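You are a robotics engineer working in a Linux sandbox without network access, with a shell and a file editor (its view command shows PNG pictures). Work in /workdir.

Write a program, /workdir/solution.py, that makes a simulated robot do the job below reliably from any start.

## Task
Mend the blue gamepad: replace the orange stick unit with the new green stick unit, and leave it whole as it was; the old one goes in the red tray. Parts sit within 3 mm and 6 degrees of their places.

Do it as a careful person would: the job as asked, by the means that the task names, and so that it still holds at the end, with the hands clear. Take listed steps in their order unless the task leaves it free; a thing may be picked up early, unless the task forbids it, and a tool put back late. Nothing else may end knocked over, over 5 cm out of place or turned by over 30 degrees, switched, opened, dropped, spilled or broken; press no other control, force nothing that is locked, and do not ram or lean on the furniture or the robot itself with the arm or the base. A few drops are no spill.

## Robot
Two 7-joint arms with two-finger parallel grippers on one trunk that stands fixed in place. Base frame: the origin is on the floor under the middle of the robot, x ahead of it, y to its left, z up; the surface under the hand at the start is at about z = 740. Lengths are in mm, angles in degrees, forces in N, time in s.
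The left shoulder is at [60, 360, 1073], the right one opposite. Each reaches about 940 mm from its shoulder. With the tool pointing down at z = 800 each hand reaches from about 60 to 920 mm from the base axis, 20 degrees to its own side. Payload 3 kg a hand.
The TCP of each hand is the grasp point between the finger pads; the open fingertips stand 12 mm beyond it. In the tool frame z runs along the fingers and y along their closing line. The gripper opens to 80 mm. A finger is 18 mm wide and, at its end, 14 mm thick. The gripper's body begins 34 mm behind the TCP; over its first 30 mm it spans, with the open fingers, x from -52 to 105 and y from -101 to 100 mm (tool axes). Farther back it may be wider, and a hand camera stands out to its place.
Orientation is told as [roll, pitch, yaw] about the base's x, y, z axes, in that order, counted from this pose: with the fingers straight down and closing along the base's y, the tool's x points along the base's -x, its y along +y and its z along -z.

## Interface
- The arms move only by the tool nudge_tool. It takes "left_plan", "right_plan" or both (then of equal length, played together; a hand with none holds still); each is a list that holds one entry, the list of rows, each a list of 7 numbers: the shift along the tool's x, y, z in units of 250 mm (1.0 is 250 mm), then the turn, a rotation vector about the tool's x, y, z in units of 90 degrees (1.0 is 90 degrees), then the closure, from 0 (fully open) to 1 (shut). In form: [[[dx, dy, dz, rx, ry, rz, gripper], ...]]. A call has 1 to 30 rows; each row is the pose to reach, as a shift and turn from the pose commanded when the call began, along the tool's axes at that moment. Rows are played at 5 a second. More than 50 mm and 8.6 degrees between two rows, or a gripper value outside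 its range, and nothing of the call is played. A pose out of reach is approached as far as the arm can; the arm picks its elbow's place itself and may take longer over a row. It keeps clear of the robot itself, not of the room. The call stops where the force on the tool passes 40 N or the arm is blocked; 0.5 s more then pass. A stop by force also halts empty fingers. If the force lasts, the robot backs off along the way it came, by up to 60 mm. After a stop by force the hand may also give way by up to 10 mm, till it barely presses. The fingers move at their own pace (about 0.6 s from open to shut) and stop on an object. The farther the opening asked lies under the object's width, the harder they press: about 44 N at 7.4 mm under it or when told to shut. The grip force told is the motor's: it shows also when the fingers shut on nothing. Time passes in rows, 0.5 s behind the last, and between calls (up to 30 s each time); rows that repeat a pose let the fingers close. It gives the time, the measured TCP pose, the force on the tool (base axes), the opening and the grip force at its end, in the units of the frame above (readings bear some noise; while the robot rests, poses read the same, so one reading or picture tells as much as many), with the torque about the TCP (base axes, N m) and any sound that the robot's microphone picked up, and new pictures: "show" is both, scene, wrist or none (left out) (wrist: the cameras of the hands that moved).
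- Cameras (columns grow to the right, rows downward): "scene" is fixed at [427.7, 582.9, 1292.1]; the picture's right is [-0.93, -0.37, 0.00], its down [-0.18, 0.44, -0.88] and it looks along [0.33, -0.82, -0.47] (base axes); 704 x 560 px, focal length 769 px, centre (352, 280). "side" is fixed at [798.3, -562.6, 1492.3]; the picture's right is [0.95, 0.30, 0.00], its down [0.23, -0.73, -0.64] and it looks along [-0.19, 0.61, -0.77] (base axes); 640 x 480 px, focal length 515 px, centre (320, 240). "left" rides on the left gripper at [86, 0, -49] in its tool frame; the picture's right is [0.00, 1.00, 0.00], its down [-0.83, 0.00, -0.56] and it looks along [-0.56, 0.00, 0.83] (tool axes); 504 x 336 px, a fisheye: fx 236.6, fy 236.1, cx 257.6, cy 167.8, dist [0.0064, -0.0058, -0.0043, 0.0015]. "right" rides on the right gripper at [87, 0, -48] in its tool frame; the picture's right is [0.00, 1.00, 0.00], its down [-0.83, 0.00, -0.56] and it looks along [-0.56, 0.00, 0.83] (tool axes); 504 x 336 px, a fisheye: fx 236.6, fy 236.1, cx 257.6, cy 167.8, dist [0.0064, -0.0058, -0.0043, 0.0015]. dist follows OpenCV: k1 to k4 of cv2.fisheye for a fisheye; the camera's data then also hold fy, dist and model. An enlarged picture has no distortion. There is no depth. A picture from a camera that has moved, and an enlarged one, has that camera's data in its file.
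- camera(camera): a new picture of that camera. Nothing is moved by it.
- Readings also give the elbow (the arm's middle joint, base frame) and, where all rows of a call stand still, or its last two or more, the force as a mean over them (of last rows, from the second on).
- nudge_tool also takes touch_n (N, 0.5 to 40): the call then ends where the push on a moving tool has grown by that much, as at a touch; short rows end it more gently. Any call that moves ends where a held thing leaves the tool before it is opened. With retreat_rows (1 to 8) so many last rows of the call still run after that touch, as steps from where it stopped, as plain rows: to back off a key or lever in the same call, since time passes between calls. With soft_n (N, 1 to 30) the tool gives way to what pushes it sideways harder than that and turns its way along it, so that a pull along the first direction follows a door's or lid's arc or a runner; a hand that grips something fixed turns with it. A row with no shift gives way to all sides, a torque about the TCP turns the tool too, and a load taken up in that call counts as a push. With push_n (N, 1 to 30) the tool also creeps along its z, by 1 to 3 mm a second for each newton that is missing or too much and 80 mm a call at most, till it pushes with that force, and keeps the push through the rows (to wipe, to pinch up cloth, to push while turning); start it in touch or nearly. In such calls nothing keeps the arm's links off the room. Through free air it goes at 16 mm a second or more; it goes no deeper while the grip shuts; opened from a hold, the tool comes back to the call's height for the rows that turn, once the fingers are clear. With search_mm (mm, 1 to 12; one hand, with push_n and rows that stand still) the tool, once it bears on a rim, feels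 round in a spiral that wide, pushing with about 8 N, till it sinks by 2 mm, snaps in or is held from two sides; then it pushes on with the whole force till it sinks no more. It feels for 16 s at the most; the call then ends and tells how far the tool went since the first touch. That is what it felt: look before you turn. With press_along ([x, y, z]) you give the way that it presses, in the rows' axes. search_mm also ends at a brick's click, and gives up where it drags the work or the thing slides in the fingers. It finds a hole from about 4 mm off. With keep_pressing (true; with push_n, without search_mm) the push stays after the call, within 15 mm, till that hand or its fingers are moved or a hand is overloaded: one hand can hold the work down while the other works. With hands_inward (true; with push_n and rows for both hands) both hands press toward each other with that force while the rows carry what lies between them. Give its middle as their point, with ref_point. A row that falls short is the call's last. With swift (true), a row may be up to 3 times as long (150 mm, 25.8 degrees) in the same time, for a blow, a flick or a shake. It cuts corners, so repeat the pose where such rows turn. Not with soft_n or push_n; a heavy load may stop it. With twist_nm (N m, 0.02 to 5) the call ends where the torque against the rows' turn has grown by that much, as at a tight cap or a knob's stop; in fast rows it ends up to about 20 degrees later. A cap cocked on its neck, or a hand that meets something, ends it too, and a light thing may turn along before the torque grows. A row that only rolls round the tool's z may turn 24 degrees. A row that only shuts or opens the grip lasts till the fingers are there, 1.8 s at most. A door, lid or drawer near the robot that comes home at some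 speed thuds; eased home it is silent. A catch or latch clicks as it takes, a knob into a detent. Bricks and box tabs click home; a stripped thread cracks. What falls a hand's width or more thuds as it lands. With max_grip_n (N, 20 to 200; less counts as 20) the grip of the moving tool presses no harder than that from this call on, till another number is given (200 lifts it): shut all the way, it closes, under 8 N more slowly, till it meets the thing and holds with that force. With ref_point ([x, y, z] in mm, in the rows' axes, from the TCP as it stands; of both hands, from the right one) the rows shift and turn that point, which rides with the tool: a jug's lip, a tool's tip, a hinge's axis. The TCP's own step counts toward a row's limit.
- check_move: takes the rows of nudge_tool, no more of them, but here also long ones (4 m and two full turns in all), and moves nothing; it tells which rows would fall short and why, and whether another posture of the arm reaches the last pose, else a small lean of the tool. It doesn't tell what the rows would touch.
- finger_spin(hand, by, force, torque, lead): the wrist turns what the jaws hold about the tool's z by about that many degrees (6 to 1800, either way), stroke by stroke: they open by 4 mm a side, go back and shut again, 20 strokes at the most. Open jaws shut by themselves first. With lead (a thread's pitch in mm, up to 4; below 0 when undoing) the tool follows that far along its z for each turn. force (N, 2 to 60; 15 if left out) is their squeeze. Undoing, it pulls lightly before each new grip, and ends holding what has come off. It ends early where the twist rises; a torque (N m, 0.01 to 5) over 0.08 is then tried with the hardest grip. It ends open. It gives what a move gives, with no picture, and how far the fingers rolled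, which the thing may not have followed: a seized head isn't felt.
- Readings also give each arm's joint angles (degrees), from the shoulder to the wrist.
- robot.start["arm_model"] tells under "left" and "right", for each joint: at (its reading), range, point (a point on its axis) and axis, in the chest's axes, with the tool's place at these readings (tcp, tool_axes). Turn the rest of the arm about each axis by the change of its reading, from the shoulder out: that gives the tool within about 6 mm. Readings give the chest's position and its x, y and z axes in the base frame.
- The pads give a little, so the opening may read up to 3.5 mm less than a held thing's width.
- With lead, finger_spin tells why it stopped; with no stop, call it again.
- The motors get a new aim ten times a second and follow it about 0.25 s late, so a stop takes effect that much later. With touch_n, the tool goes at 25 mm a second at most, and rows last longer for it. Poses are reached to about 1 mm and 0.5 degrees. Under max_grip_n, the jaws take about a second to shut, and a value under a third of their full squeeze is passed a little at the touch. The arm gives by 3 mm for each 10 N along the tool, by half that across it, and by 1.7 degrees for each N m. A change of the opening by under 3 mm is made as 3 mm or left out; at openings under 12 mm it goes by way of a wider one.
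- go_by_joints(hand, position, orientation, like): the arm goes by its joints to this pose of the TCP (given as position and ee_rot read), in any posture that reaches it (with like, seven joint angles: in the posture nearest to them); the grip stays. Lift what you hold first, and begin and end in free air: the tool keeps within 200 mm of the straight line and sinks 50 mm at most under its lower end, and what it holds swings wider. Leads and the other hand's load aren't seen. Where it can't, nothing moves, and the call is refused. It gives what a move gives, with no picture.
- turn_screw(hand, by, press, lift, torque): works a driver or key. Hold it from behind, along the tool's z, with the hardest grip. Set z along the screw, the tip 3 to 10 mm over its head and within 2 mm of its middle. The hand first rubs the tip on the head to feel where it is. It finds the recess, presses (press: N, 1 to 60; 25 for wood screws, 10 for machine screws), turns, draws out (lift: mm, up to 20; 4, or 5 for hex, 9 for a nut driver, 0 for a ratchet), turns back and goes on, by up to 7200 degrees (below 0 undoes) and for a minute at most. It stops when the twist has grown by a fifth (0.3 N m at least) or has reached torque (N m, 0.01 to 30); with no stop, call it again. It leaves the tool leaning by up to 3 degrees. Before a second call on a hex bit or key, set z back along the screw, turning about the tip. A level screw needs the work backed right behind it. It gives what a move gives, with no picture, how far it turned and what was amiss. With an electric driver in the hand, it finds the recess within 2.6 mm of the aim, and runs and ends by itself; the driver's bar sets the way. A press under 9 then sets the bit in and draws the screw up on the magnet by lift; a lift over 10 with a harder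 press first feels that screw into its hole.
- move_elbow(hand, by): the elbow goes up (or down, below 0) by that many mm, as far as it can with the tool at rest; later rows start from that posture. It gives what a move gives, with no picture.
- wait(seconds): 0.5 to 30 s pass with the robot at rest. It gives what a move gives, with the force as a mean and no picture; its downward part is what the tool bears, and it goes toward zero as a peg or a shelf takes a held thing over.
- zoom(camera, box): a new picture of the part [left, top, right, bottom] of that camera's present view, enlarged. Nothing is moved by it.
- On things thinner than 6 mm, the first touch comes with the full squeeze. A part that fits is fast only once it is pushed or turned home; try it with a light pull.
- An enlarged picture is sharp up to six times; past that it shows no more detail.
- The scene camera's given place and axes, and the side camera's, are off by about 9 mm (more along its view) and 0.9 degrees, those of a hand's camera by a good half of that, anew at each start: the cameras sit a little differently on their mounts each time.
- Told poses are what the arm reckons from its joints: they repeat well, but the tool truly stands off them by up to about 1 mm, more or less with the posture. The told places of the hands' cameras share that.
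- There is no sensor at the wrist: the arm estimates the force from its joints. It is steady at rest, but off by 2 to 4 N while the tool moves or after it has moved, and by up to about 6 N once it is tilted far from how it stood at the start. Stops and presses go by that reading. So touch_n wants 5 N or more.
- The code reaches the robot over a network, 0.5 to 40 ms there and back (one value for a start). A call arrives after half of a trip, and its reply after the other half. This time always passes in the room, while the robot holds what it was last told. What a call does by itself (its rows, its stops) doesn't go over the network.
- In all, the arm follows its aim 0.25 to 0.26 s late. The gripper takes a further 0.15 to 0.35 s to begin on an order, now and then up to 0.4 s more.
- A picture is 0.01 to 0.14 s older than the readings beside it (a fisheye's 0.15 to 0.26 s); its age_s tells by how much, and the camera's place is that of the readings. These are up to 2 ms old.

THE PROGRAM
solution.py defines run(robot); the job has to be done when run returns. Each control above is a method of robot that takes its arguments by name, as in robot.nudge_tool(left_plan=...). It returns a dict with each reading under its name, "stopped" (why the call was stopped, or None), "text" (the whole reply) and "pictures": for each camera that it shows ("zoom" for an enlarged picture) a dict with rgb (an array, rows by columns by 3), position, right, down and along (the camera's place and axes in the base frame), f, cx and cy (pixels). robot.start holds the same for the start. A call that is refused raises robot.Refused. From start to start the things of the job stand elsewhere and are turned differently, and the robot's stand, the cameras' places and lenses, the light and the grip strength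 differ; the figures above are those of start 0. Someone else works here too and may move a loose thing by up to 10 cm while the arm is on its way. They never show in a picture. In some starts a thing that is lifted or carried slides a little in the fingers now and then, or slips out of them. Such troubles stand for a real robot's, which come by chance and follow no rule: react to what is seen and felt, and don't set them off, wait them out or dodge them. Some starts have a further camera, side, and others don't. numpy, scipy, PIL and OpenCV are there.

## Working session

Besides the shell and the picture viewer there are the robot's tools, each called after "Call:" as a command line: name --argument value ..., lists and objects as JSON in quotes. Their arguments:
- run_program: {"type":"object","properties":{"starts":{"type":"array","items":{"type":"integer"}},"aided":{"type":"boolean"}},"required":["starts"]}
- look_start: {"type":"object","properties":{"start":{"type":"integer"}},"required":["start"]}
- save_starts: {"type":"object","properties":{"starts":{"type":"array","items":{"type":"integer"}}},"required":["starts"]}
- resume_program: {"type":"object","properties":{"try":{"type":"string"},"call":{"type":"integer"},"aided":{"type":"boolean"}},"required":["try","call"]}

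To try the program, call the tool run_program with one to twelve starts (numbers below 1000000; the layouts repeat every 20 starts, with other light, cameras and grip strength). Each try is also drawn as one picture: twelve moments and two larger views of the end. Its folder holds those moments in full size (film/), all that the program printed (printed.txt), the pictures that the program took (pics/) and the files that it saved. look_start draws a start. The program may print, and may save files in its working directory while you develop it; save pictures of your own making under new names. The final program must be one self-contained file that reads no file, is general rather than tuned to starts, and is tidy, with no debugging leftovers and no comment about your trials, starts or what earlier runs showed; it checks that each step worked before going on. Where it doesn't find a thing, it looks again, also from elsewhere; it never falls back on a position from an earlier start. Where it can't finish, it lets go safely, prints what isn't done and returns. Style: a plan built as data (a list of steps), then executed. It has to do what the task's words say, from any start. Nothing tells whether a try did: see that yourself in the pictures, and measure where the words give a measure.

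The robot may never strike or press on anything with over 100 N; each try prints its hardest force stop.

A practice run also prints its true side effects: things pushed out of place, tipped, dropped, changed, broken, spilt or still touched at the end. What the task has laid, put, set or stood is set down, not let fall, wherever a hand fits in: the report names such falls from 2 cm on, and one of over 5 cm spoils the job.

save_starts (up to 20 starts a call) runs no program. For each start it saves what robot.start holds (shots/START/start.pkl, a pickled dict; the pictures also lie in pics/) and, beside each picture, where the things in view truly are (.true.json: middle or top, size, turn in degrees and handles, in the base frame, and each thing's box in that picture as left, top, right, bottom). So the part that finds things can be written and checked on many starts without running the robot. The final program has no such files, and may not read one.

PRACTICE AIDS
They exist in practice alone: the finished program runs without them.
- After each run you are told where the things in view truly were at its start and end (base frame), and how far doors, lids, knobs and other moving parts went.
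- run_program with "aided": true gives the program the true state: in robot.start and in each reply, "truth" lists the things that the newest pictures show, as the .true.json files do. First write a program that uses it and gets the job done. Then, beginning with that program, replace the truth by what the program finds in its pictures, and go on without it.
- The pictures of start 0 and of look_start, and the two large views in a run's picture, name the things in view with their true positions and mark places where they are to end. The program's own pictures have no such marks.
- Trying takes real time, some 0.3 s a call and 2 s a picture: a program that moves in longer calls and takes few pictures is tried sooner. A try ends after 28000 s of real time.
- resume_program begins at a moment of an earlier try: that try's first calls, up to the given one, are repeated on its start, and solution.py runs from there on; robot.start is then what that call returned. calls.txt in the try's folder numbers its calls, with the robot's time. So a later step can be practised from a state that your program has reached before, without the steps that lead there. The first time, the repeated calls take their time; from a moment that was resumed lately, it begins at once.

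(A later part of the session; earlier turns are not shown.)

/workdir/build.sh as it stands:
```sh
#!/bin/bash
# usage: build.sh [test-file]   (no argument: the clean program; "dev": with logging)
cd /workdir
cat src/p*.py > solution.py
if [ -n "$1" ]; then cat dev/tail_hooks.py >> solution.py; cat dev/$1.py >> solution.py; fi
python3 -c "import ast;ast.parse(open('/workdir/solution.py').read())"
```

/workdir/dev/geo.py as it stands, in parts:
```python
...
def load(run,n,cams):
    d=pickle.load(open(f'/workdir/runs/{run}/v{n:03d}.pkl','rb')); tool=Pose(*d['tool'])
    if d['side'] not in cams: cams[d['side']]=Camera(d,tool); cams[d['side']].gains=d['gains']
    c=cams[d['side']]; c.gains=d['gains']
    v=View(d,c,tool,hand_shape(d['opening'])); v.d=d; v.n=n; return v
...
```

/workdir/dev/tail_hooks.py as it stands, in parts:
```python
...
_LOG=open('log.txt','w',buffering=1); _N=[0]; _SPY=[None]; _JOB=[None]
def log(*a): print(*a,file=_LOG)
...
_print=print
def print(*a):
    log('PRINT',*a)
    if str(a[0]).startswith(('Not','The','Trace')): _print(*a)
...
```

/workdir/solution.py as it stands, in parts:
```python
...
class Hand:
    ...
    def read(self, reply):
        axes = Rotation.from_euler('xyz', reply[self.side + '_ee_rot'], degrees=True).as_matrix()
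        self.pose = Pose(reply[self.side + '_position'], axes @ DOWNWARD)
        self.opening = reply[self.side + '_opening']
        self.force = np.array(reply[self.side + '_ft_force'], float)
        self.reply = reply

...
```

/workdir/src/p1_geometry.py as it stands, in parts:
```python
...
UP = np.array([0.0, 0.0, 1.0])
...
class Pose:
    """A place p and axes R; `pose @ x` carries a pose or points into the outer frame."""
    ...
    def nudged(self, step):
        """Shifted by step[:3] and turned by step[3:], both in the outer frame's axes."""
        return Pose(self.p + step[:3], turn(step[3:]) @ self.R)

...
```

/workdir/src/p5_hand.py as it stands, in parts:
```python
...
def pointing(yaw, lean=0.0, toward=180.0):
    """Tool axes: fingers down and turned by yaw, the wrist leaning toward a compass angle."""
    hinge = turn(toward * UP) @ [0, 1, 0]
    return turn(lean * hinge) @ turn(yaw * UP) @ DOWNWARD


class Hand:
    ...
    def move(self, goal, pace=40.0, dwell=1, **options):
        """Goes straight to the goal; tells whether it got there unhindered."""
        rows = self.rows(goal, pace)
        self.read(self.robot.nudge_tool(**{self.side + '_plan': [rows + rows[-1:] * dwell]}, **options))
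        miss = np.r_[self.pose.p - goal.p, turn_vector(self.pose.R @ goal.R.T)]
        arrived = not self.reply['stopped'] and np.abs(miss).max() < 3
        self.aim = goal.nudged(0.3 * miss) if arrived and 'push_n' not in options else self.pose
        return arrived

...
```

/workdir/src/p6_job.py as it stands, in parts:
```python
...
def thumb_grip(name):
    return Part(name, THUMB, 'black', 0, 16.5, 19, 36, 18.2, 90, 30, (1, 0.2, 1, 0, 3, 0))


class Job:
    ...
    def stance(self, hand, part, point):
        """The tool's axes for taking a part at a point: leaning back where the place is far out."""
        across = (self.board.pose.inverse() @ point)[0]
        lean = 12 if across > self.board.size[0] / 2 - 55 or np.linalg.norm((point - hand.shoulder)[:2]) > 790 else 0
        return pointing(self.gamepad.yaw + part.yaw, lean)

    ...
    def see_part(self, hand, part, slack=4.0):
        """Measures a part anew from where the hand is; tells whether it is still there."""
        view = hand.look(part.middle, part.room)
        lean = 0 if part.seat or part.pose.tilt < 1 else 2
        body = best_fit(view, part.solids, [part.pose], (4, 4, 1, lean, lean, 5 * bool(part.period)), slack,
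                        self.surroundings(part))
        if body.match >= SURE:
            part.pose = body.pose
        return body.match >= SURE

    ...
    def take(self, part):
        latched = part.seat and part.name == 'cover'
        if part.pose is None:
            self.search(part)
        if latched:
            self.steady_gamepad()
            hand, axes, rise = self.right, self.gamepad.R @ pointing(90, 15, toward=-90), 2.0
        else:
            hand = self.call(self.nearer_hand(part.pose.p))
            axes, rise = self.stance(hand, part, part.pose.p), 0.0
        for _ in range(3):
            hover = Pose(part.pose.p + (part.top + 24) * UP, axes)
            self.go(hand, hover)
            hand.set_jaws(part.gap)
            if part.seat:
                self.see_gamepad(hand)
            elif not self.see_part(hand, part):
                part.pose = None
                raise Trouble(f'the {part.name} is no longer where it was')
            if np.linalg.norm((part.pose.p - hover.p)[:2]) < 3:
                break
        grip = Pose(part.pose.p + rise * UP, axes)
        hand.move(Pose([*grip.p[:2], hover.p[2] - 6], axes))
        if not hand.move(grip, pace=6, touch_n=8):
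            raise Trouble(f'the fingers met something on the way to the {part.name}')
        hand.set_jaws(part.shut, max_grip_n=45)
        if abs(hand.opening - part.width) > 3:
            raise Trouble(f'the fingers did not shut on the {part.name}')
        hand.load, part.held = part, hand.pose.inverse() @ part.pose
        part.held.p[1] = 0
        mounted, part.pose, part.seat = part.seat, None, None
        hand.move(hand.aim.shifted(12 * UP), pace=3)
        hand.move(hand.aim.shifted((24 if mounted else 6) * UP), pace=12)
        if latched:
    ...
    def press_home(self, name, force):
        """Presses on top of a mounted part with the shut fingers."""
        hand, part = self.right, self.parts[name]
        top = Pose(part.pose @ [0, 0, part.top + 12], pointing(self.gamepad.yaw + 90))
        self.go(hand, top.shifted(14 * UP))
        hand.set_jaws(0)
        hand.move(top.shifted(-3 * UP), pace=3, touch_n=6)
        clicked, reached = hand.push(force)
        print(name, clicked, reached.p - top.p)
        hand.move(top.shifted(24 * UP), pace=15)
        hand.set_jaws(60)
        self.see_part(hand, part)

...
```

Call:
run_program --starts '[1,3,8,10]' --aided true

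```text
start 1: the program crashed; ended at 2 s after 1 calls; force stops 0; side effects: none; picture: runs/018_start1/film.png
truly, at the start (base frame, mm): green stick unit middle [772.0, 44.0, 761.0], turned -173.0 degrees; black thumb grip middle [626.0, -132.0, 787.0], turned -90.0 degrees; black thumb grip middle [626.0, -167.0, 787.0], turned -90.0 degrees; stick cover middle [629.0, -150.0, 771.0], turned -90.0 degrees; mend tray top [710.0, -345.0, 750.0], turned -90.0 degrees; red tray middle [710.0, -345.0, 757.0], turned -90.0 degrees; blue gamepad middle [622.0, -150.0, 760.0], turned -90.0 degrees; brown work board middle [650.0, -150.0, 762.0], turned -90.0 degrees; yellow cloth middle [599.0, 401.0, 763.0], its own corners [[598.0, 408.0, 741.0], [569.0, 307.0, 741.0], [582.0, 377.0, 800.0], [620.0, 519.0, 741.0]], 22% lying open; blue jack plug middle [738.0, -576.0, 746.0], turned -90.0 degrees; blue patch lead middle [603.0, -678.0, 742.0]; yellow patch lead middle [628.0, -678.0, 742.0]; yellow jack plug middle [766.0, -594.0, 746.0], turned -90.0 degrees; white patch lead middle [654.0, -678.0, 742.0]
truly, at the end (base frame, mm): green stick unit middle [772.0, 44.0, 761.0], turned -173.0 degrees; black thumb grip middle [626.0, -132.0, 787.0], turned -90.0 degrees; black thumb grip middle [626.0, -167.0, 787.0], turned -90.0 degrees; stick cover middle [629.0, -150.0, 771.0], turned -90.0 degrees; mend tray top [710.0, -345.0, 750.0], turned -90.0 degrees; yellow cloth middle [599.0, 401.0, 763.0], its own corners [[598.0, 408.0, 741.0], [569.0, 307.0, 741.0], [582.0, 377.0, 800.0], [620.0, 519.0, 741.0]], 22% lying open; red tray middle [710.0, -345.0, 757.0], turned -90.0 degrees; blue gamepad middle [622.0, -150.0, 760.0], turned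 -90.0 degrees; brown work board middle [650.0, -150.0, 762.0], turned -90.0 degrees; blue jack plug middle [738.0, -576.0, 746.0], turned -90.0 degrees; blue patch lead middle [603.0, -678.0, 742.0]; yellow patch lead middle [628.0, -678.0, 742.0]; yellow jack plug middle [766.0, -594.0, 746.0], turned -90.0 degrees; white patch lead middle [654.0, -678.0, 742.0]
.py", line 1012, in run
    try: _run(_SPY[0])
         ~~~~^^^^^^^^^
  File "solution.py", line 932, in run
    getattr(job, action)(*arguments)
    ~~~~~~~~~~~~~~~~~~~~^^^^^^^^^^^^
  File "solution.py", line 664, in survey
    for view in self.lookouts():
                ~~~~~~~~~~~~~^^
  File "solution.py", line 638, in lookouts
    self.go(self.call(hand), Pose(place, DOWNWARD))
            ~~~~~~~~~^^^^^^
  File "solution.py", line 616, in call
    self.withdraw(self.left if hand is self.right else self.right)
    ~~~~~~~~~~~~~^^^^^^^^^^^^^^^^^^^^^^^^^^^^^^^^^^^^^^^^^^^^^^^^^
  File "solution.py", line 612, in withdraw
    self.go(hand, hand.rest)
    ~~~~~~~^^^^^^^^^^^^^^^^^
  File "solution.py", line 606, in go
    hand.travel(goal, self.level + HEADROOM + below)
    ~~~~~~~~~~~^^^^^^^^^^^^^^^^^^^^^^^^^^^^^^^^^^^^^
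  File "solution.py", line 504, in travel
    if not self.move(stop):
           ~~~~~~~~~^^^^^^
  File "solution.py", line 985, in _m
    log(f"#{_SPY[0].n} t{r['time_s']:.0f}",self.side[0],goal.p.round(1),'err',(self.pose.p-goal.p).round(1),f"{np.linalg.norm(turn_vector(self.pose.R@goal.R.T)):.1f}",'F',self.force.round(0).astype(int),'o',self.opening,'g',r[self.side+'_finger_force'],' '.join(f'{x}={y}' for x,y in k.items() if x not in('dwell','pace','press_along')),extra or '')
    ~~~^^^^^^^^^^^^^^^^^^^^^^^^^^^^^^^^^^^^^^^^^^^^^^^^^^^^^^^^^^^^^^^^^^^^^^^^^^^^^^^^^^^^^^^^^^^^^^^^^^^^^^^^^^^^^^^^^^^^^^^^^^^^^^^^^^^^^^^^^^^^^^^^^^^^^^^^^^^^^^^^^^^^^^^^^^^^^^^^^^^^^^^^^^^^^^^^^^^^^^^^^^^^^^^^^^^^^^^^^^^^^^^^^^^^^^^^^^^^^^^^^^^^^^^^^^^^^^^^^^^^^^^^^^^^^^^^^^^^^^^^^^^^^^^^^^^^^^^^^^^^^^^^^^^^^^^^^^^^^^^^^^^^^^^^^^^^^^^^^^^^^^
  File "solution.py", line 943, in log
    def log(*a): print(*a,file=_LOG)
                 ~~~~~^^^^^^^^^^^^^^
TypeError: print() got an unexpected keyword argument 'file'

During handling of the above exception, another exception occurred:

Traceback (most recent call last):
  File "solution.py", line 1013, in run
    except Exception: log(_tb.format_exc()); _print(_tb.format_exc()[-600:])
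                      ~~~^^^^^^^^^^^^^^^^^^
  File "solution.py", line 943, in log
    def log(*a): print(*a,file=_LOG)
                 ~~~~~^^^^^^^^^^^^^^
TypeError: print() got an unexpected keyword argument 'file'

start 3: the program crashed; ended at 2 s after 1 calls; force stops 0; side effects: none; picture: runs/018_start3/film.png
truly, at the start (base frame, mm): green stick unit middle [804.0, 178.0, 763.0], turned 61.0 degrees; black thumb grip middle [676.0, 18.0, 787.0], turned -90.0 degrees; black thumb grip middle [676.0, -17.0, 787.0], turned -90.0 degrees; stick cover middle [679.0, 0.0, 771.0], turned -90.0 degrees; mend tray top [760.0, -195.0, 750.0], turned -90.0 degrees; blue gamepad middle [672.0, 0.0, 760.0], turned -90.0 degrees; brown work board middle [700.0, 0.0, 762.0], turned -90.0 degrees; red tray middle [760.0, -195.0, 757.0], turned -90.0 degrees; blue patch lead middle [654.0, -528.0, 742.0]; blue jack plug middle [788.0, -426.0, 746.0], turned -90.0 degrees
truly, at the end (base frame, mm): green stick unit middle [804.0, 178.0, 763.0], turned 61.0 degrees; black thumb grip middle [676.0, 18.0, 787.0], turned -90.0 degrees; black thumb grip middle [676.0, -17.0, 787.0], turned -90.0 degrees; stick cover middle [679.0, 0.0, 771.0], turned -90.0 degrees; mend tray top [760.0, -195.0, 750.0], turned -90.0 degrees; yellow cloth middle [649.0, 552.0, 763.0], its own corners [[647.0, 558.0, 741.0], [619.0, 457.0, 741.0], [631.0, 527.0, 800.0], [670.0, 670.0, 741.0]], 22% lying open; red tray middle [760.0, -195.0, 757.0], turned -90.0 degrees; blue patch lead middle [654.0, -528.0, 742.0]; blue jack plug middle [788.0, -426.0, 746.0], turned -90.0 degrees
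.py", line 1012, in run
    try: _run(_SPY[0])
         ~~~~^^^^^^^^^
  File "solution.py", line 932, in run
    getattr(job, action)(*arguments)
    ~~~~~~~~~~~~~~~~~~~~^^^^^^^^^^^^
  File "solution.py", line 664, in survey
    for view in self.lookouts():
                ~~~~~~~~~~~~~^^
  File "solution.py", line 638, in lookouts
    self.go(self.call(hand), Pose(place, DOWNWARD))
            ~~~~~~~~~^^^^^^
  File "solution.py", line 616, in call
    self.withdraw(self.left if hand is self.right else self.right)
    ~~~~~~~~~~~~~^^^^^^^^^^^^^^^^^^^^^^^^^^^^^^^^^^^^^^^^^^^^^^^^^
  File "solution.py", line 612, in withdraw
    self.go(hand, hand.rest)
    ~~~~~~~^^^^^^^^^^^^^^^^^
  File "solution.py", line 606, in go
    hand.travel(goal, self.level + HEADROOM + below)
    ~~~~~~~~~~~^^^^^^^^^^^^^^^^^^^^^^^^^^^^^^^^^^^^^
  File "solution.py", line 504, in travel
    if not self.move(stop):
           ~~~~~~~~~^^^^^^
  File "solution.py", line 985, in _m
    log(f"#{_SPY[0].n} t{r['time_s']:.0f}",self.side[0],goal.p.round(1),'err',(self.pose.p-goal.p).round(1),f"{np.linalg.norm(turn_vector(self.pose.R@goal.R.T)):.1f}",'F',self.force.round(0).astype(int),'o',self.opening,'g',r[self.side+'_finger_force'],' '.join(f'{x}={y}' for x,y in k.items() if x not in('dwell','pace','press_along')),extra or '')
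    ~~~^^^^^^^^^^^^^^^^^^^^^^^^^^^^^^^^^^^^^^^^^^^^^^^^^^^^^^^^^^^^^^^^^^^^^^^^^^^^^^^^^^^^^^^^^^^^^^^^^^^^^^^^^^^^^^^^^^^^^^^^^^^^^^^^^^^^^^^^^^^^^^^^^^^^^^^^^^^^^^^^^^^^^^^^^^^^^^^^^^^^^^^^^^^^^^^^^^^^^^^^^^^^^^^^^^^^^^^^^^^^^^^^^^^^^^^^^^^^^^^^^^^^^^^^^^^^^^^^^^^^^^^^^^^^^^^^^^^^^^^^^^^^^^^^^^^^^^^^^^^^^^^^^^^^^^^^^^^^^^^^^^^^^^^^^^^^^^^^^^^^^^
  File "solution.py", line 943, in log
    def log(*a): print(*a,file=_LOG)
                 ~~~~~^^^^^^^^^^^^^^
TypeError: print() got an unexpected keyword argument 'file'

During handling of the above exception, another exception occurred:

Traceback (most recent call last):
  File "solution.py", line 1013, in run
    except Exception: log(_tb.format_exc()); _print(_tb.format_exc()[-600:])
                      ~~~^^^^^^^^^^^^^^^^^^
  File "solution.py", line 943, in log
    def log(*a): print(*a,file=_LOG)
                 ~~~~~^^^^^^^^^^^^^^
TypeError: print() got an unexpected keyword argument 'file'

start 8: the program crashed; ended at 2 s after 1 calls; force stops 0; side effects: none; picture: runs/018_start8/film.png
truly, at the start (base frame, mm): green stick unit middle [698.0, 62.0, 761.0], turned 86.0 degrees; black thumb grip middle [626.0, 68.0, 787.0], turned -90.0 degrees; black thumb grip middle [626.0, 33.0, 787.0], turned -90.0 degrees; stick cover middle [629.0, 50.0, 771.0], turned -90.0 degrees; mend tray top [710.0, -145.0, 750.0], turned -90.0 degrees; blue gamepad middle [622.0, 50.0, 760.0], turned -90.0 degrees; brown work board middle [650.0, 50.0, 762.0], turned -90.0 degrees; red tray middle [710.0, -145.0, 757.0], turned -90.0 degrees; yellow cloth middle [599.0, 601.0, 763.0], its own corners [[598.0, 608.0, 741.0], [569.0, 507.0, 741.0], [582.0, 577.0, 800.0], [620.0, 719.0, 741.0]],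 22% lying open; blue jack plug middle [738.0, -376.0, 746.0], turned -90.0 degrees; blue gamepad leaflet middle [907.0, 25.0, 873.0], turned -89.0 degrees; blue patch lead middle [603.0, -478.0, 742.0]; yellow patch lead middle [628.0, -478.0, 742.0]; white patch lead middle [654.0, -478.0, 742.0]; yellow jack plug middle [766.0, -394.0, 746.0], turned -90.0 degrees; red patch lead middle [681.0, -478.0, 742.0]
truly, at the end (base frame, mm): green stick unit middle [698.0, 62.0, 761.0], turned 86.0 degrees; black thumb grip middle [626.0, 68.0, 787.0], turned -90.0 degrees; black thumb grip middle [626.0, 33.0, 787.0], turned -90.0 degrees; stick cover middle [629.0, 50.0, 771.0], turned -90.0 degrees; mend tray top [710.0, -145.0, 750.0], turned -90.0 degrees; yellow cloth middle [599.0, 601.0, 763.0], its own corners [[598.0, 608.0, 741.0], [569.0, 507.0, 741.0], [582.0, 577.0, 800.0], [620.0, 719.0, 741.0]], 22% lying open; red tray middle [710.0, -145.0, 757.0], turned -90.0 degrees; blue jack plug middle [738.0, -376.0, 746.0], turned -90.0 degrees; blue gamepad middle [622.0, 50.0, 760.0], turned -90.0 degrees; blue patch lead middle [603.0, -478.0, 742.0]; yellow patch lead middle [628.0, -478.0, 742.0]; white patch lead middle [654.0, -478.0, 742.0]; yellow jack plug middle [766.0, -394.0, 746.0], turned -90.0 degrees; brown work board middle [650.0, 50.0, 762.0], turned -90.0 degrees; red patch lead middle [681.0, -478.0, 742.0]
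.py", line 1012, in run
    try: _run(_SPY[0])
         ~~~~^^^^^^^^^
  File "solution.py", line 932, in run
    getattr(job, action)(*arguments)
    ~~~~~~~~~~~~~~~~~~~~^^^^^^^^^^^^
  File "solution.py", line 664, in survey
    for view in self.lookouts():
                ~~~~~~~~~~~~~^^
  File "solution.py", line 638, in lookouts
    self.go(self.call(hand), Pose(place, DOWNWARD))
            ~~~~~~~~~^^^^^^
  File "solution.py", line 616, in call
    self.withdraw(self.left if hand is self.right else self.right)
    ~~~~~~~~~~~~~^^^^^^^^^^^^^^^^^^^^^^^^^^^^^^^^^^^^^^^^^^^^^^^^^
  File "solution.py", line 612, in withdraw
    self.go(hand, hand.rest)
    ~~~~~~~^^^^^^^^^^^^^^^^^
  File "solution.py", line 606, in go
    hand.travel(goal, self.level + HEADROOM + below)
    ~~~~~~~~~~~^^^^^^^^^^^^^^^^^^^^^^^^^^^^^^^^^^^^^
  File "solution.py", line 504, in travel
    if not self.move(stop):
           ~~~~~~~~~^^^^^^
  File "solution.py", line 985, in _m
    log(f"#{_SPY[0].n} t{r['time_s']:.0f}",self.side[0],goal.p.round(1),'err',(self.pose.p-goal.p).round(1),f"{np.linalg.norm(turn_vector(self.pose.R@goal.R.T)):.1f}",'F',self.force.round(0).astype(int),'o',self.opening,'g',r[self.side+'_finger_force'],' '.join(f'{x}={y}' for x,y in k.items() if x not in('dwell','pace','press_along')),extra or '')
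    ~~~^^^^^^^^^^^^^^^^^^^^^^^^^^^^^^^^^^^^^^^^^^^^^^^^^^^^^^^^^^^^^^^^^^^^^^^^^^^^^^^^^^^^^^^^^^^^^^^^^^^^^^^^^^^^^^^^^^^^^^^^^^^^^^^^^^^^^^^^^^^^^^^^^^^^^^^^^^^^^^^^^^^^^^^^^^^^^^^^^^^^^^^^^^^^^^^^^^^^^^^^^^^^^^^^^^^^^^^^^^^^^^^^^^^^^^^^^^^^^^^^^^^^^^^^^^^^^^^^^^^^^^^^^^^^^^^^^^^^^^^^^^^^^^^^^^^^^^^^^^^^^^^^^^^^^^^^^^^^^^^^^^^^^^^^^^^^^^^^^^^^^^
  File "solution.py", line 943, in log
    def log(*a): print(*a,file=_LOG)
                 ~~~~~^^^^^^^^^^^^^^
TypeError: print() got an unexpected keyword argument 'file'

During handling of the above exception, another exception occurred:

Traceback (most recent call last):
  File "solution.py", line 1013, in run
    except Exception: log(_tb.format_exc()); _print(_tb.format_exc()[-600:])
                      ~~~^^^^^^^^^^^^^^^^^^
  File "solution.py", line 943, in log
    def log(*a): print(*a,file=_LOG)
                 ~~~~~^^^^^^^^^^^^^^
TypeError: print() got an unexpected keyword argument 'file'

start 10: the program crashed; ended at 2 s after 1 calls; force stops 0; side effects: none; picture: runs/018_start10/film.png
truly, at the start (base frame, mm): green stick unit middle [839.0, 188.0, 759.0], turned -17.0 degrees; black thumb grip middle [676.0, 18.0, 787.0], turned -90.0 degrees; black thumb grip middle [676.0, -17.0, 787.0], turned -90.0 degrees; stick cover middle [679.0, 0.0, 771.0], turned -90.0 degrees; mend tray top [760.0, -195.0, 750.0], turned -90.0 degrees; red tray middle [760.0, -195.0, 757.0], turned -90.0 degrees; blue gamepad middle [672.0, 0.0, 760.0], turned -90.0 degrees; brown work board middle [700.0, 0.0, 762.0], turned -90.0 degrees; blue patch lead middle [654.0, -528.0, 742.0]; blue jack plug middle [788.0, -426.0, 746.0], turned -90.0 degrees; yellow patch lead middle [679.0, -528.0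, 742.0]; white patch lead middle [704.0, -528.0, 742.0]
truly, at the end (base frame, mm): green stick unit middle [839.0, 188.0, 759.0], turned -17.0 degrees; black thumb grip middle [676.0, 18.0, 787.0], turned -90.0 degrees; black thumb grip middle [676.0, -17.0, 787.0], turned -90.0 degrees; stick cover middle [679.0, 0.0, 771.0], turned -90.0 degrees; mend tray top [760.0, -195.0, 750.0], turned -90.0 degrees; yellow cloth middle [649.0, 552.0, 763.0], its own corners [[647.0, 558.0, 741.0], [619.0, 457.0, 741.0], [631.0, 527.0, 800.0], [670.0, 670.0, 741.0]], 22% lying open; red tray middle [760.0, -195.0, 757.0], turned -90.0 degrees; blue gamepad middle [672.0, 0.0, 760.0], turned -90.0 degrees; brown work board middle [700.0, 0.0, 762.0], turned -90.0 degrees; blue patch lead middle [654.0, -528.0, 742.0]; blue jack plug middle [788.0, -426.0, 746.0], turned -90.0 degrees; yellow patch lead middle [679.0, -528.0, 742.0]; white patch lead middle [704.0, -528.0, 742.0]
.py", line 1012, in run
    try: _run(_SPY[0])
         ~~~~^^^^^^^^^
  File "solution.py", line 932, in run
    getattr(job, action)(*arguments)
    ~~~~~~~~~~~~~~~~~~~~^^^^^^^^^^^^
  File "solution.py", line 664, in survey
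    for view in self.lookouts():
                ~~~~~~~~~~~~~^^
  File "solution.py", line 638, in lookouts
    self.go(self.call(hand), Pose(place, DOWNWARD))
            ~~~~~~~~~^^^^^^
  File "solution.py", line 616, in call
    self.withdraw(self.left if hand is self.right else self.right)
    ~~~~~~~~~~~~~^^^^^^^^^^^^^^^^^^^^^^^^^^^^^^^^^^^^^^^^^^^^^^^^^
  File "solution.py", line 612, in withdraw
    self.go(hand, hand.rest)
    ~~~~~~~^^^^^^^^^^^^^^^^^
  File "solution.py", line 606, in go
    hand.travel(goal, self.level + HEADROOM + below)
    ~~~~~~~~~~~^^^^^^^^^^^^^^^^^^^^^^^^^^^^^^^^^^^^^
  File "solution.py", line 504, in travel
    if not self.move(stop):
           ~~~~~~~~~^^^^^^
  File "solution.py", line 985, in _m
    log(f"#{_SPY[0].n} t{r['time_s']:.0f}",self.side[0],goal.p.round(1),'err',(self.pose.p-goal.p).round(1),f"{np.linalg.norm(turn_vector(self.pose.R@goal.R.T)):.1f}",'F',self.force.round(0).astype(int),'o',self.opening,'g',r[self.side+'_finger_force'],' '.join(f'{x}={y}' for x,y in k.items() if x not in('dwell','pace','press_along')),extra or '')
    ~~~^^^^^^^^^^^^^^^^^^^^^^^^^^^^^^^^^^^^^^^^^^^^^^^^^^^^^^^^^^^^^^^^^^^^^^^^^^^^^^^^^^^^^^^^^^^^^^^^^^^^^^^^^^^^^^^^^^^^^^^^^^^^^^^^^^^^^^^^^^^^^^^^^^^^^^^^^^^^^^^^^^^^^^^^^^^^^^^^^^^^^^^^^^^^^^^^^^^^^^^^^^^^^^^^^^^^^^^^^^^^^^^^^^^^^^^^^^^^^^^^^^^^^^^^^^^^^^^^^^^^^^^^^^^^^^^^^^^^^^^^^^^^^^^^^^^^^^^^^^^^^^^^^^^^^^^^^^^^^^^^^^^^^^^^^^^^^^^^^^^^^^
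  File "solution.py", line 943, in log
    def log(*a): print(*a,file=_LOG)
                 ~~~~~^^^^^^^^^^^^^^
TypeError: print() got an unexpected keyword argument 'file'

During handling of the above exception, another exception occurred:

Traceback (most recent call last):
  File "solution.py", line 1013, in run
    except Exception: log(_tb.format_exc()); _print(_tb.format_exc()[-600:])
                      ~~~^^^^^^^^^^^^^^^^^^
  File "solution.py", line 943, in log
    def log(*a): print(*a,file=_LOG)
                 ~~~~~^^^^^^^^^^^^^^
TypeError: print() got an unexpected keyword argument 'file'
```

```bash
cd /workdir; for d in runs/018_*; do echo $d; grep '!!!\|PRINT\|heard\|left the' $d/log.txt | cut -c1-200; done
```

```text
runs/018_start1
runs/018_start10
runs/018_start3
runs/018_start8
```

```bash
cd /workdir && python3 - <<'EOF'
s=open('/workdir/dev/tail_hooks.py').read()
s=s.replace("def log(*a): print(*a,file=_LOG)","def log(*a): _LOG.write(' '.join(map(str,a))+'\\n')")
s=s.replace("_print(_tb.format_exc()[-600:])","_print(_tb.format_exc().strip().split('\\n')[-1][:200])")
open('/workdir/dev/tail_hooks.py','w').write(s)
EOF
cat > dev/smoke.py <<'EOF'
import pickle,runpy,os,tempfile
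os.chdir(tempfile.mkdtemp())
class R:
    start=pickle.load(open('/workdir/shots/0/start.pkl','rb'))
    class Refused(Exception): pass
    def __getattr__(s,n): return lambda **k: dict(s.start,stopped=None,text='')
runpy.run_path('/workdir/solution.py')['run'](R())
EOF
./build.sh none; python3 dev/smoke.py
```

```text
Not done: survey - the left hand did not get where it was sent
```

Call:
run_program --starts '[1,3,8,10]' --aided true

```text
start 1: the program ran to its end; ended at 357 s after 297 calls; force stops 0; side effects: none; picture: runs/019_start1/film.png
truly, at the start (base frame, mm): green stick unit middle [772.0, 44.0, 761.0], turned -173.0 degrees; black thumb grip middle [626.0, -132.0, 787.0], turned -90.0 degrees; black thumb grip middle [626.0, -167.0, 787.0], turned -90.0 degrees; stick cover middle [629.0, -150.0, 771.0], turned -90.0 degrees; mend tray top [710.0, -345.0, 750.0], turned -90.0 degrees; red tray middle [710.0, -345.0, 757.0], turned -90.0 degrees; blue gamepad middle [622.0, -150.0, 760.0], turned -90.0 degrees; brown work board middle [650.0, -150.0, 762.0], turned -90.0 degrees; yellow cloth middle [599.0, 401.0, 763.0], its own corners [[598.0, 408.0, 741.0], [569.0, 307.0, 741.0], [582.0, 377.0, 800.0], [620.0, 519.0, 741.0]], 22% lying open; blue jack plug middle [738.0, -576.0, 746.0], turned -90.0 degrees; blue patch lead middle [603.0, -678.0, 742.0]; yellow patch lead middle [628.0, -678.0, 742.0]; yellow jack plug middle [766.0, -594.0, 746.0], turned -90.0 degrees; white patch lead middle [654.0, -678.0, 742.0]
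truly, at the end (base frame, mm): green stick unit middle [627.0, -133.0, 772.0], turned -90.0 degrees; green stick unit middle [626.0, -168.0, 772.0], turned -90.0 degrees; black thumb grip middle [627.0, -133.0, 787.0], turned -89.0 degrees; black thumb grip middle [626.0, -168.0, 787.0], turned -90.0 degrees; stick cover middle [629.0, -150.0, 771.0], turned -90.0 degrees; orange stick unit middle [709.0, -338.0, 765.0], turned -90.0 degrees; mend tray top [710.0, -345.0, 750.0], turned -90.0 degrees; yellow cloth middle [599.0, 401.0, 763.0], its own corners [[598.0, 408.0, 741.0], [569.0, 307.0, 741.0], [582.0, 377.0, 800.0], [620.0, 519.0, 741.0]], 22% lying open; red tray middle [710.0, -345.0, 757.0], turned -90.0 degrees; blue patch lead middle [603.0, -678.0, 742.0]; yellow patch lead middle [628.0, -678.0, 742.0]; blue jack plug middle [738.0, -576.0, 746.0], turned -90.0 degrees; white patch lead middle [654.0, -678.0, 742.0]; blue gamepad middle [622.0, -150.0, 760.0], turned -90.0 degrees; red patch lead middle [681.0, -678.0, 742.0]; yellow jack plug middle [766.0, -594.0, 746.0], turned -90.0 degrees
The gamepad is mended.

start 3: the program ran to its end; ended at 358 s after 303 calls; force stops 0; side effects: none; picture: runs/019_start3/film.png
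truly, at the start (base frame, mm): green stick unit middle [804.0, 178.0, 763.0], turned 61.0 degrees; black thumb grip middle [676.0, 18.0, 787.0], turned -90.0 degrees; black thumb grip middle [676.0, -17.0, 787.0], turned -90.0 degrees; stick cover middle [679.0, 0.0, 771.0], turned -90.0 degrees; mend tray top [760.0, -195.0, 750.0], turned -90.0 degrees; blue gamepad middle [672.0, 0.0, 760.0], turned -90.0 degrees; brown work board middle [700.0, 0.0, 762.0], turned -90.0 degrees; red tray middle [760.0, -195.0, 757.0], turned -90.0 degrees; blue patch lead middle [654.0, -528.0, 742.0]; blue jack plug middle [788.0, -426.0, 746.0], turned -90.0 degrees
truly, at the end (base frame, mm): green stick unit middle [677.0, 18.0, 772.0], turned 90.0 degrees; green stick unit middle [677.0, -17.0, 772.0], turned -90.0 degrees; black thumb grip middle [677.0, 18.0, 787.0], turned -89.0 degrees; black thumb grip middle [677.0, -17.0, 787.0], turned -89.0 degrees; stick cover middle [680.0, 0.0, 771.0], turned -90.0 degrees; orange stick unit middle [756.0, -193.0, 765.0], turned -90.0 degrees; mend tray top [760.0, -195.0, 750.0], turned -90.0 degrees; yellow cloth middle [649.0, 552.0, 763.0], its own corners [[647.0, 558.0, 741.0], [619.0, 457.0, 741.0], [631.0, 527.0, 800.0], [670.0, 670.0, 741.0]], 22% lying open; blue patch lead middle [654.0, -528.0, 742.0]; yellow patch lead middle [679.0, -528.0, 742.0]; white patch lead middle [704.0, -528.0, 742.0]; red patch lead middle [731.0, -528.0, 742.0]; green patch lead middle [758.0, -528.0, 742.0]; blue jack plug middle [788.0, -426.0, 746.0], turned -90.0 degrees; yellow jack plug middle [816.0, -444.0, 746.0], turned -90.0 degrees; red tray middle [760.0, -195.0, 757.0], turned -90.0 degrees
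The gamepad is mended.

start 8: the program ran to its end; ended at 339 s after 291 calls; force stops 0; side effects: none; picture: runs/019_start8/film.png
truly, at the start (base frame, mm): green stick unit middle [698.0, 62.0, 761.0], turned 86.0 degrees; black thumb grip middle [626.0, 68.0, 787.0], turned -90.0 degrees; black thumb grip middle [626.0, 33.0, 787.0], turned -90.0 degrees; stick cover middle [629.0, 50.0, 771.0], turned -90.0 degrees; mend tray top [710.0, -145.0, 750.0], turned -90.0 degrees; blue gamepad middle [622.0, 50.0, 760.0], turned -90.0 degrees; brown work board middle [650.0, 50.0, 762.0], turned -90.0 degrees; red tray middle [710.0, -145.0, 757.0], turned -90.0 degrees; yellow cloth middle [599.0, 601.0, 763.0], its own corners [[598.0, 608.0, 741.0], [569.0, 507.0, 741.0], [582.0, 577.0, 800.0], [620.0, 719.0, 741.0]], 22% lying open; blue jack plug middle [738.0, -376.0, 746.0], turned -90.0 degrees; blue gamepad leaflet middle [907.0, 25.0, 873.0], turned -89.0 degrees; blue patch lead middle [603.0, -478.0, 742.0]; yellow patch lead middle [628.0, -478.0, 742.0]; white patch lead middle [654.0, -478.0, 742.0]; yellow jack plug middle [766.0, -394.0, 746.0], turned -90.0 degrees; red patch lead middle [681.0, -478.0, 742.0]
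truly, at the end (base frame, mm): green stick unit middle [626.0, 67.0, 772.0], turned 90.0 degrees; green stick unit middle [626.0, 32.0, 772.0], turned -90.0 degrees; black thumb grip middle [627.0, 67.0, 787.0], turned -89.0 degrees; black thumb grip middle [627.0, 32.0, 787.0], turned -90.0 degrees; stick cover middle [630.0, 50.0, 771.0], turned -90.0 degrees; orange stick unit middle [707.0, -144.0, 765.0], turned -89.0 degrees; mend tray top [710.0, -145.0, 750.0], turned -90.0 degrees; blue patch lead middle [603.0, -478.0, 742.0]; yellow patch lead middle [628.0, -478.0, 742.0]; white patch lead middle [654.0, -478.0, 742.0]; yellow cloth middle [599.0, 601.0, 763.0], its own corners [[598.0, 608.0, 741.0], [569.0, 507.0, 741.0], [582.0, 577.0, 800.0], [620.0, 719.0, 741.0]], 22% lying open; red patch lead middle [681.0, -478.0, 742.0]; green patch lead middle [708.0, -478.0, 742.0]; blue jack plug middle [738.0, -376.0, 746.0], turned -90.0 degrees; yellow jack plug middle [766.0, -394.0, 746.0], turned -90.0 degrees; blue jack plug middle [738.0, -580.0, 746.0], turned -90.0 degrees
The gamepad is mended.

start 10: the program ran to its end; ended at 355 s after 295 calls; force stops 0; side effects: none; picture: runs/019_start10/film.png
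truly, at the start (base frame, mm): green stick unit middle [839.0, 188.0, 759.0], turned -17.0 degrees; black thumb grip middle [676.0, 18.0, 787.0], turned -90.0 degrees; black thumb grip middle [676.0, -17.0, 787.0], turned -90.0 degrees; stick cover middle [679.0, 0.0, 771.0], turned -90.0 degrees; mend tray top [760.0, -195.0, 750.0], turned -90.0 degrees; red tray middle [760.0, -195.0, 757.0], turned -90.0 degrees; blue gamepad middle [672.0, 0.0, 760.0], turned -90.0 degrees; brown work board middle [700.0, 0.0, 762.0], turned -90.0 degrees; blue patch lead middle [654.0, -528.0, 742.0]; blue jack plug middle [788.0, -426.0, 746.0], turned -90.0 degrees; yellow patch lead middle [679.0, -528.0, 742.0]; white patch lead middle [704.0, -528.0, 742.0]
truly, at the end (base frame, mm): green stick unit middle [676.0, 17.0, 772.0], turned -90.0 degrees; green stick unit middle [676.0, -18.0, 772.0], turned -90.0 degrees; black thumb grip middle [676.0, 18.0, 787.0], turned -90.0 degrees; black thumb grip middle [676.0, -18.0, 787.0], turned -89.0 degrees; stick cover middle [679.0, 0.0, 771.0], turned -90.0 degrees; orange stick unit middle [757.0, -193.0, 765.0], turned -90.0 degrees; mend tray top [760.0, -195.0, 750.0], turned -90.0 degrees; blue patch lead middle [654.0, -528.0, 742.0]; yellow patch lead middle [679.0, -528.0, 742.0]; white patch lead middle [704.0, -528.0, 742.0]; red patch lead middle [731.0, -528.0, 742.0]; green patch lead middle [758.0, -528.0, 742.0]; blue jack plug middle [788.0, -426.0, 746.0], turned -90.0 degrees; yellow jack plug middle [816.0, -444.0, 746.0], turned -90.0 degrees; red tray middle [760.0, -195.0, 757.0], turned -90.0 degrees; white jack plug middle [844.0, -462.0, 746.0], turned -90.0 degrees
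The gamepad is mended.
```

```bash
cd /workdir; for d in runs/019_*; do echo $d; grep '!!!\|PRINT\|heard\|left the' $d/log.txt | cut -c1-200; done
```

```text
runs/019_start1
#120 t150 r [ 629.  -150.1  802.4] err [-0.5 -0.4  0.6] 0.1 F [0 0 0] o 42.9 g 41.7  ['heard: pop']
#220 t266 r [ 629.4 -151.   794. ] err [ 0.5  0.6 -1.7] 0.2 F [-9 -4 26] o 0.0 g 32.6 push_n=26 ['heard: snap']
PRINT cover True [ 0.6  0.4 -1.9]
PRINT left thumb grip False [ 0.5  0.5 -3.3]
PRINT right thumb grip False [ 1.1  0.5 -2.8]
PRINT The gamepad is mended.
runs/019_start10
#120 t151 r [678.8   0.4 801.5] err [0.4 0.4 0.4] 0.2 F [ 1 -1 -1] o 43.0 g 36.3  ['heard: pop']
#218 t264 r [679.5   0.1 793.5] err [ 0.1  0.5 -1.4] 0.2 F [-11  -5  27] o 0.0 g 29.2 push_n=26 ['heard: snap']
PRINT cover True [ 0.7  0.7 -1.4]
PRINT left thumb grip False [ 0.6  0.  -2.7]
PRINT right thumb grip False [ 0.5  0.6 -2.7]
PRINT The gamepad is mended.
runs/019_start3
!!!!! the fingers met something on the way to the new unit
PRINT the fingers met something on the way to the new unit
#124 t151 r [679.2  -0.5 789.7] err [-0.2  0.   0.2] 0.1 F [ 0 -2  1] o 43.1 g 32.1 max_grip_n=45 ['heard: pop']
#226 t269 r [680.7   0.5 793.3] err [ 0.   0.1 -1.6] 0.2 F [-12  -9  26] o 0.0 g 24.6 push_n=26 ['heard: snap']
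PRINT cover True [ 0.6  0.5 -1.6]
PRINT left thumb grip False [ 0.3  0.8 -3. ]
PRINT right thumb grip False [ 0.2  1.2 -5.1]
PRINT The gamepad is mended.
runs/019_start8
#116 t140 r [628.6  49.6 801.1] err [-0.4  0.3  0.2] 0.2 F [-1 -3 -3] o 42.9 g 39.8  ['heard: pop']
#214 t250 r [628.8  49.  793.3] err [ 0.1  0.7 -1.5] 0.2 F [-14 -12  27] o 0.0 g 31.4 push_n=26 ['heard: snap']
PRINT cover True [-0.4  0.3 -1.2]
PRINT left thumb grip False [ 0.6  0.5 -3.3]
PRINT right thumb grip False [ 1.3 -0.2 -2.2]
PRINT The gamepad is mended.
```

```bash
cd /workdir; sed -n '/===== new unit board/,/===== right/p' runs/019_start3/log.txt | cut -c1-170 | sed -n '14,44p'; sed -n '/===== right thumb grip home/,$p' runs/019_start3/log.txt | cut -c1-170 | tail -22; for d in runs/019_*; do sed -n '/===== new unit home/,$p' $d/log.txt | grep 'touch_n=7\|push_n=12' | awk '{for(i=1;i<=NF;i++) if($i=="err") s=i; printf "%s ", $1; for(i=s+1;i<=s+4;i++) printf "%s ",$i; printf "| "}'; echo; done
```

```text
  view 12 left identify:new_unit<search
     fit 0.99/173 [805.8 178.6 775.8] y150.0 t7.9  green[804,178,763]y61t8 1.1s
#37 t46 l [805.8 178.6 810.4] err [-0.6  0.4  0.1] 0.2 F [-1 -3  1] o 36.0 g 0.0  
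#38 t47 l [805.8 178.6 802.7] err [ 0.3 -0.  -0.3] 0.2 F [ 0 -4  0] o 36.0 g 0.1  
#39 t48 l [805.9 178.6 802.6] err [ 0.2 -0.   0.7] 0.4 F [ 0 -2  0] o 18.0 g 0.1  
  view 13 left see_part:new_unit<take
     fit 0.98/172 [806.  178.7 776.1] y150.1 t7.8  green[804,178,763]y61t8 0.1s
#42 t51 l [806.  178.7 796.7] err [ 0.  -0.2  0.6] 0.4 F [-1 -3  1] o 18.0 g 0.1  
#43 t52 l [806.  178.7 776.1] err [ 0.5 -0.3  0.9] 0.3 F [-1 -3  1] o 18.0 g 0.0 touch_n=8 ['stopped in row 5 (left hand): touch']
!!!!! the fingers met something on the way to the new unit
PRINT the fingers met something on the way to the new unit
#44 t53 l [806.  178.7 803. ] err [ 0.1 -0.4 -0.5] 0.2 F [-1 -2  0] o 18.0 g 0.1  
  view 14 left see_part:new_unit<take
     fit 0.99/171 [805.7 178.4 776. ] y150.1 t7.7  green[804,178,763]y61t8 0.2s
#47 t55 l [805.7 178.4 797. ] err [ 0.4 -0.  -0.7] 0.2 F [-1 -3  1] o 18.0 g 0.0  
#48 t57 l [805.7 178.4 776. ] err [ 0.3 -0.   0.7] 0.2 F [-1 -3  2] o 18.0 g 0.1 touch_n=8 
#49 t59 l [805.8 178.4 776.2] err [ 0.  -0.   0.7] 0.4 F [ 0 -5  2] o 4.8 g 32.3 max_grip_n=45 
#50 t60 l [805.8 178.4 788.4] err [-0.4  0.1 -1.1] 0.3 F [-1 -3 -1] o 4.8 g 32.2  
#51 t61 l [805.7 178.4 794.1] err [-0.5  0.3  0. ] 0.2 F [ 0 -4  0] o 4.8 g 32.3  
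  view 15 left see_load:new_unit<take
     fit 0.99/105 [805.6 178.6 793.4] y149.7 t8.9 held [-0.2  0.   0.7][ -27.    7. -148.] green[804,178,780]y60t8 0.1s
#54 t63 l [805.5 178.5 828.5] err [-0.1  0.1 -0.4] 0.1 F [ 1 -3  0] o 4.8 g 32.2  
#55 t65 l [594.2   0.6 828.5] err [ 0.2 -0.5  0.2] 0.4 F [-1 -4  1] o 4.8 g 32.3  
#56 t66 l [594.2   0.6 787. ] err [ 0.4 -0.4 -0.3] 0.4 F [-1 -4  1] o 4.8 g 32.1  
  view 16 left see_load:new_unit<put
     fit 0.97/106 [595.    0.3 786.2] y-179.9 t1.2 held [-0.1 -0.   0.7][ -26.    7. -148.] green[595,0,773]y90t1 0.1s
#59 t68 l [594.2   0.7 784.1] err [ 0.6 -0.2  0.1] 0.3 F [ 0 -3  2] o 4.8 g 31.6  
#60 t70 l [594.2   0.7 773.6] err [ 0.8 -0.5  2. ] 0.3 F [-1 -4  3] o 4.8 g 32.4 touch_n=7 ['stopped in row 4 (left hand): touch']
#61 t71 l [595.    0.2 775.6] err [0.  0.  0.1] 0.0 F [-1 -4  2] o 17.8 g 0.0  
#62 t72 l [595.    0.2 802.5] err [-0.4  0.1 -0.6] 0.1 F [-1 -3  1] o 17.8 g 0.1  
  view 17 left see_part:new_unit<put
#284 t334 r [677.  -19.1 811.3] err [0.6 0.  0.4] 0.3 F [-2 -2  0] o 19.0 g 2.5  
  view 55 right see_load:right_thumb_grip<put
     fit 1.00/60 [677.6 -17.4 811.1] y-0.1 t0.6 held [-1.8  0.   0.7][ 0.  0. 90.] black[677,-18,803]y-90t1 0.1s
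#287 t336 r [677.  -19.4 808.4] err [-0.4 -0.2  0.4] 0.1 F [-1 -1  1] o 19.0 g 2.9  
#288 t337 r [677.  -19.4 793.9] err [0.1 0.4 1.3] 0.1 F [ 1 -1  2] o 18.9 g 2.4 touch_n=7 
#289 t339 r [677.  -19.3 794.3] err [-0.   0.3 -0.1] 0.1 F [ 0 -1  0] o 35.9 g 0.0  
#290 t340 r [677.  -19.2 818.8] err [-0.3 -0.2 -0.6] 0.1 F [ 0  0 -1] o 35.9 g 0.0  
  view 56 right see_part:right_thumb_grip<put
     fit 0.79/77 [677.1 -20.1 798. ] y-0.1 t0.0  black[677,-18,789]y-90t11 0.1s
#293 t342 r [677.1 -20.1 824.5] err [ 0.1 -0.3 -0.2] 0.3 F [0 0 0] o 35.9 g 0.1  
#294 t344 r [677.2 -20.2 824.4] err [ 0.  -0.  -0.1] 0.3 F [ 0  0 -1] o 0.0 g 24.9  
#295 t345 r [677.1 -20.1 807.5] err [-0.   0.7 -0.1] 0.2 F [ 0 -1  1] o 0.0 g 24.9 touch_n=6 
#296 t348 r [677.1 -19.9 807.5] err [ 0.2  1.  -2.1] 0.3 F [-1 -1  8] o 0.0 g 25.1 push_n=8 
#297 t349 r [677.3 -18.9 807.9] err [ 0.  -0.3 -2. ] 0.1 F [-1  1  5] o 0.0 g 24.8  
PRINT right thumb grip False [ 0.2  1.2 -5.1]
#298 t350 r [677.1 -20.1 834.5] err [ 0.2 -0.8 -2.6] 0.2 F [ 0 -1  1] o 0.0 g 24.7  
#299 t352 r [677.2 -20.3 833.7] err [ 0.1 -0.5 -1.8] 0.1 F [ 0 -1  1] o 59.7 g 0.1  
  view 57 right see_part:right_thumb_grip<press_home
     fit 0.88/78 [677.4 -18.5 795.9] y-0.1 t0.0  green[677,-17,772]y-90t0 black[677,-17,787]y-89t0 0.1s
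#302 t354 r [647.2 -20.5 916.4] err [ 0.3 -0.3 -0.9] 0.1 F [ 0 -2 -1] o 59.7 g 0.0  
#303 t358 r [ 480. -430. 1000.] err [ 1.2 -1.1  0.4] 0.2 F [-1  0  0] o 59.7 g 0.1  
PRINT The gamepad is mended.
#184 [-0.5 -0. 5.4] 0.1 | #185 [ 0.4 0.1 -2.8] | #212 [ 0. -0.3 3.4] | #247 [ 0.8 -0.1 0.5] | #282 [0.1 0.2 0.9] 0.2 | 
#184 [-0.3 0.1 2.6] 0.2 | #210 [0.2 0.2 3.6] 0.2 | #245 [0.2 0.7 1.4] 0.1 | #280 [-0.3 0.4 0.7] 0.2 | 
#190 [-0.2 0. 4.8] 0.2 | #191 [ 0.9 0.6 -2.5] | #218 [0.4 0.6 3.5] 0.2 | #253 [ 0.2 -0.2 0. | #288 [0.1 0.4 1.3] 0.1 | 
#180 [0.3 0.3 2.1] 0.2 | #206 [ 0.5 -0.3 3.7] | #241 [0.9 0.9 4.2] 0.1 | #276 [0.2 0.5 0.2] 0.1 | 
```

```bash
cd /workdir && python3 - <<'EOF'
s=open('src/p5_hand.py').read()
s=s.replace("""        self.aim = goal.nudged(0.3 * miss) if arrived and 'push_n' not in options else self.pose
""","""        drift = miss - 0.7 * np.clip(miss, -0.8, 0.8)
        self.aim = goal.nudged(drift) if arrived and 'push_n' not in options else self.pose
""")
open('src/p5_hand.py','w').write(s)
s=open('src/p6_job.py').read()
s=s.replace("(1, 0.2, 1, 0, 3, 0))","(1, 0.2, 0.1, 0, 3, 0))")
s=s.replace("""(4, 4, 1, lean, lean, 5 * bool(part.period)), slack,""","""(4, 4, 0.1 if part.colour == 'black' else 1, lean, lean, 5 * bool(part.period)), slack,""")
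s=s.replace("""        grip = Pose(part.pose.p + rise * UP, axes)
""","""        grip = Pose(part.pose.p + 9 * np.linalg.norm(np.cross(axes[:, 2], part.pose.R[:, 2])) * UP, axes)
""")
s=s.replace("hand, axes, rise = self.right, self.gamepad.R @ pointing(90, 15, toward=-90), 2.0","hand, axes = self.right, self.gamepad.R @ pointing(90, 15, toward=-90)")
s=s.replace("axes, rise = self.stance(hand, part, part.pose.p), 0.0","axes = self.stance(hand, part, part.pose.p)")
s=s.replace("""        if not hand.move(grip, pace=6, touch_n=8):
""","""        hand.move(grip, pace=6, touch_n=8)
        if np.linalg.norm(hand.pose.p - grip.p) > 2.5:
""")
s=s.replace("""        print(name, clicked, reached.p - top.p)
""","""        print(name, clicked, reached.p - top.p, self.level)
""")
open('src/p6_job.py','w').write(s)
EOF
./build.sh none; python3 dev/smoke.py
```

```text
Not done: survey - the left hand did not get where it was sent
```

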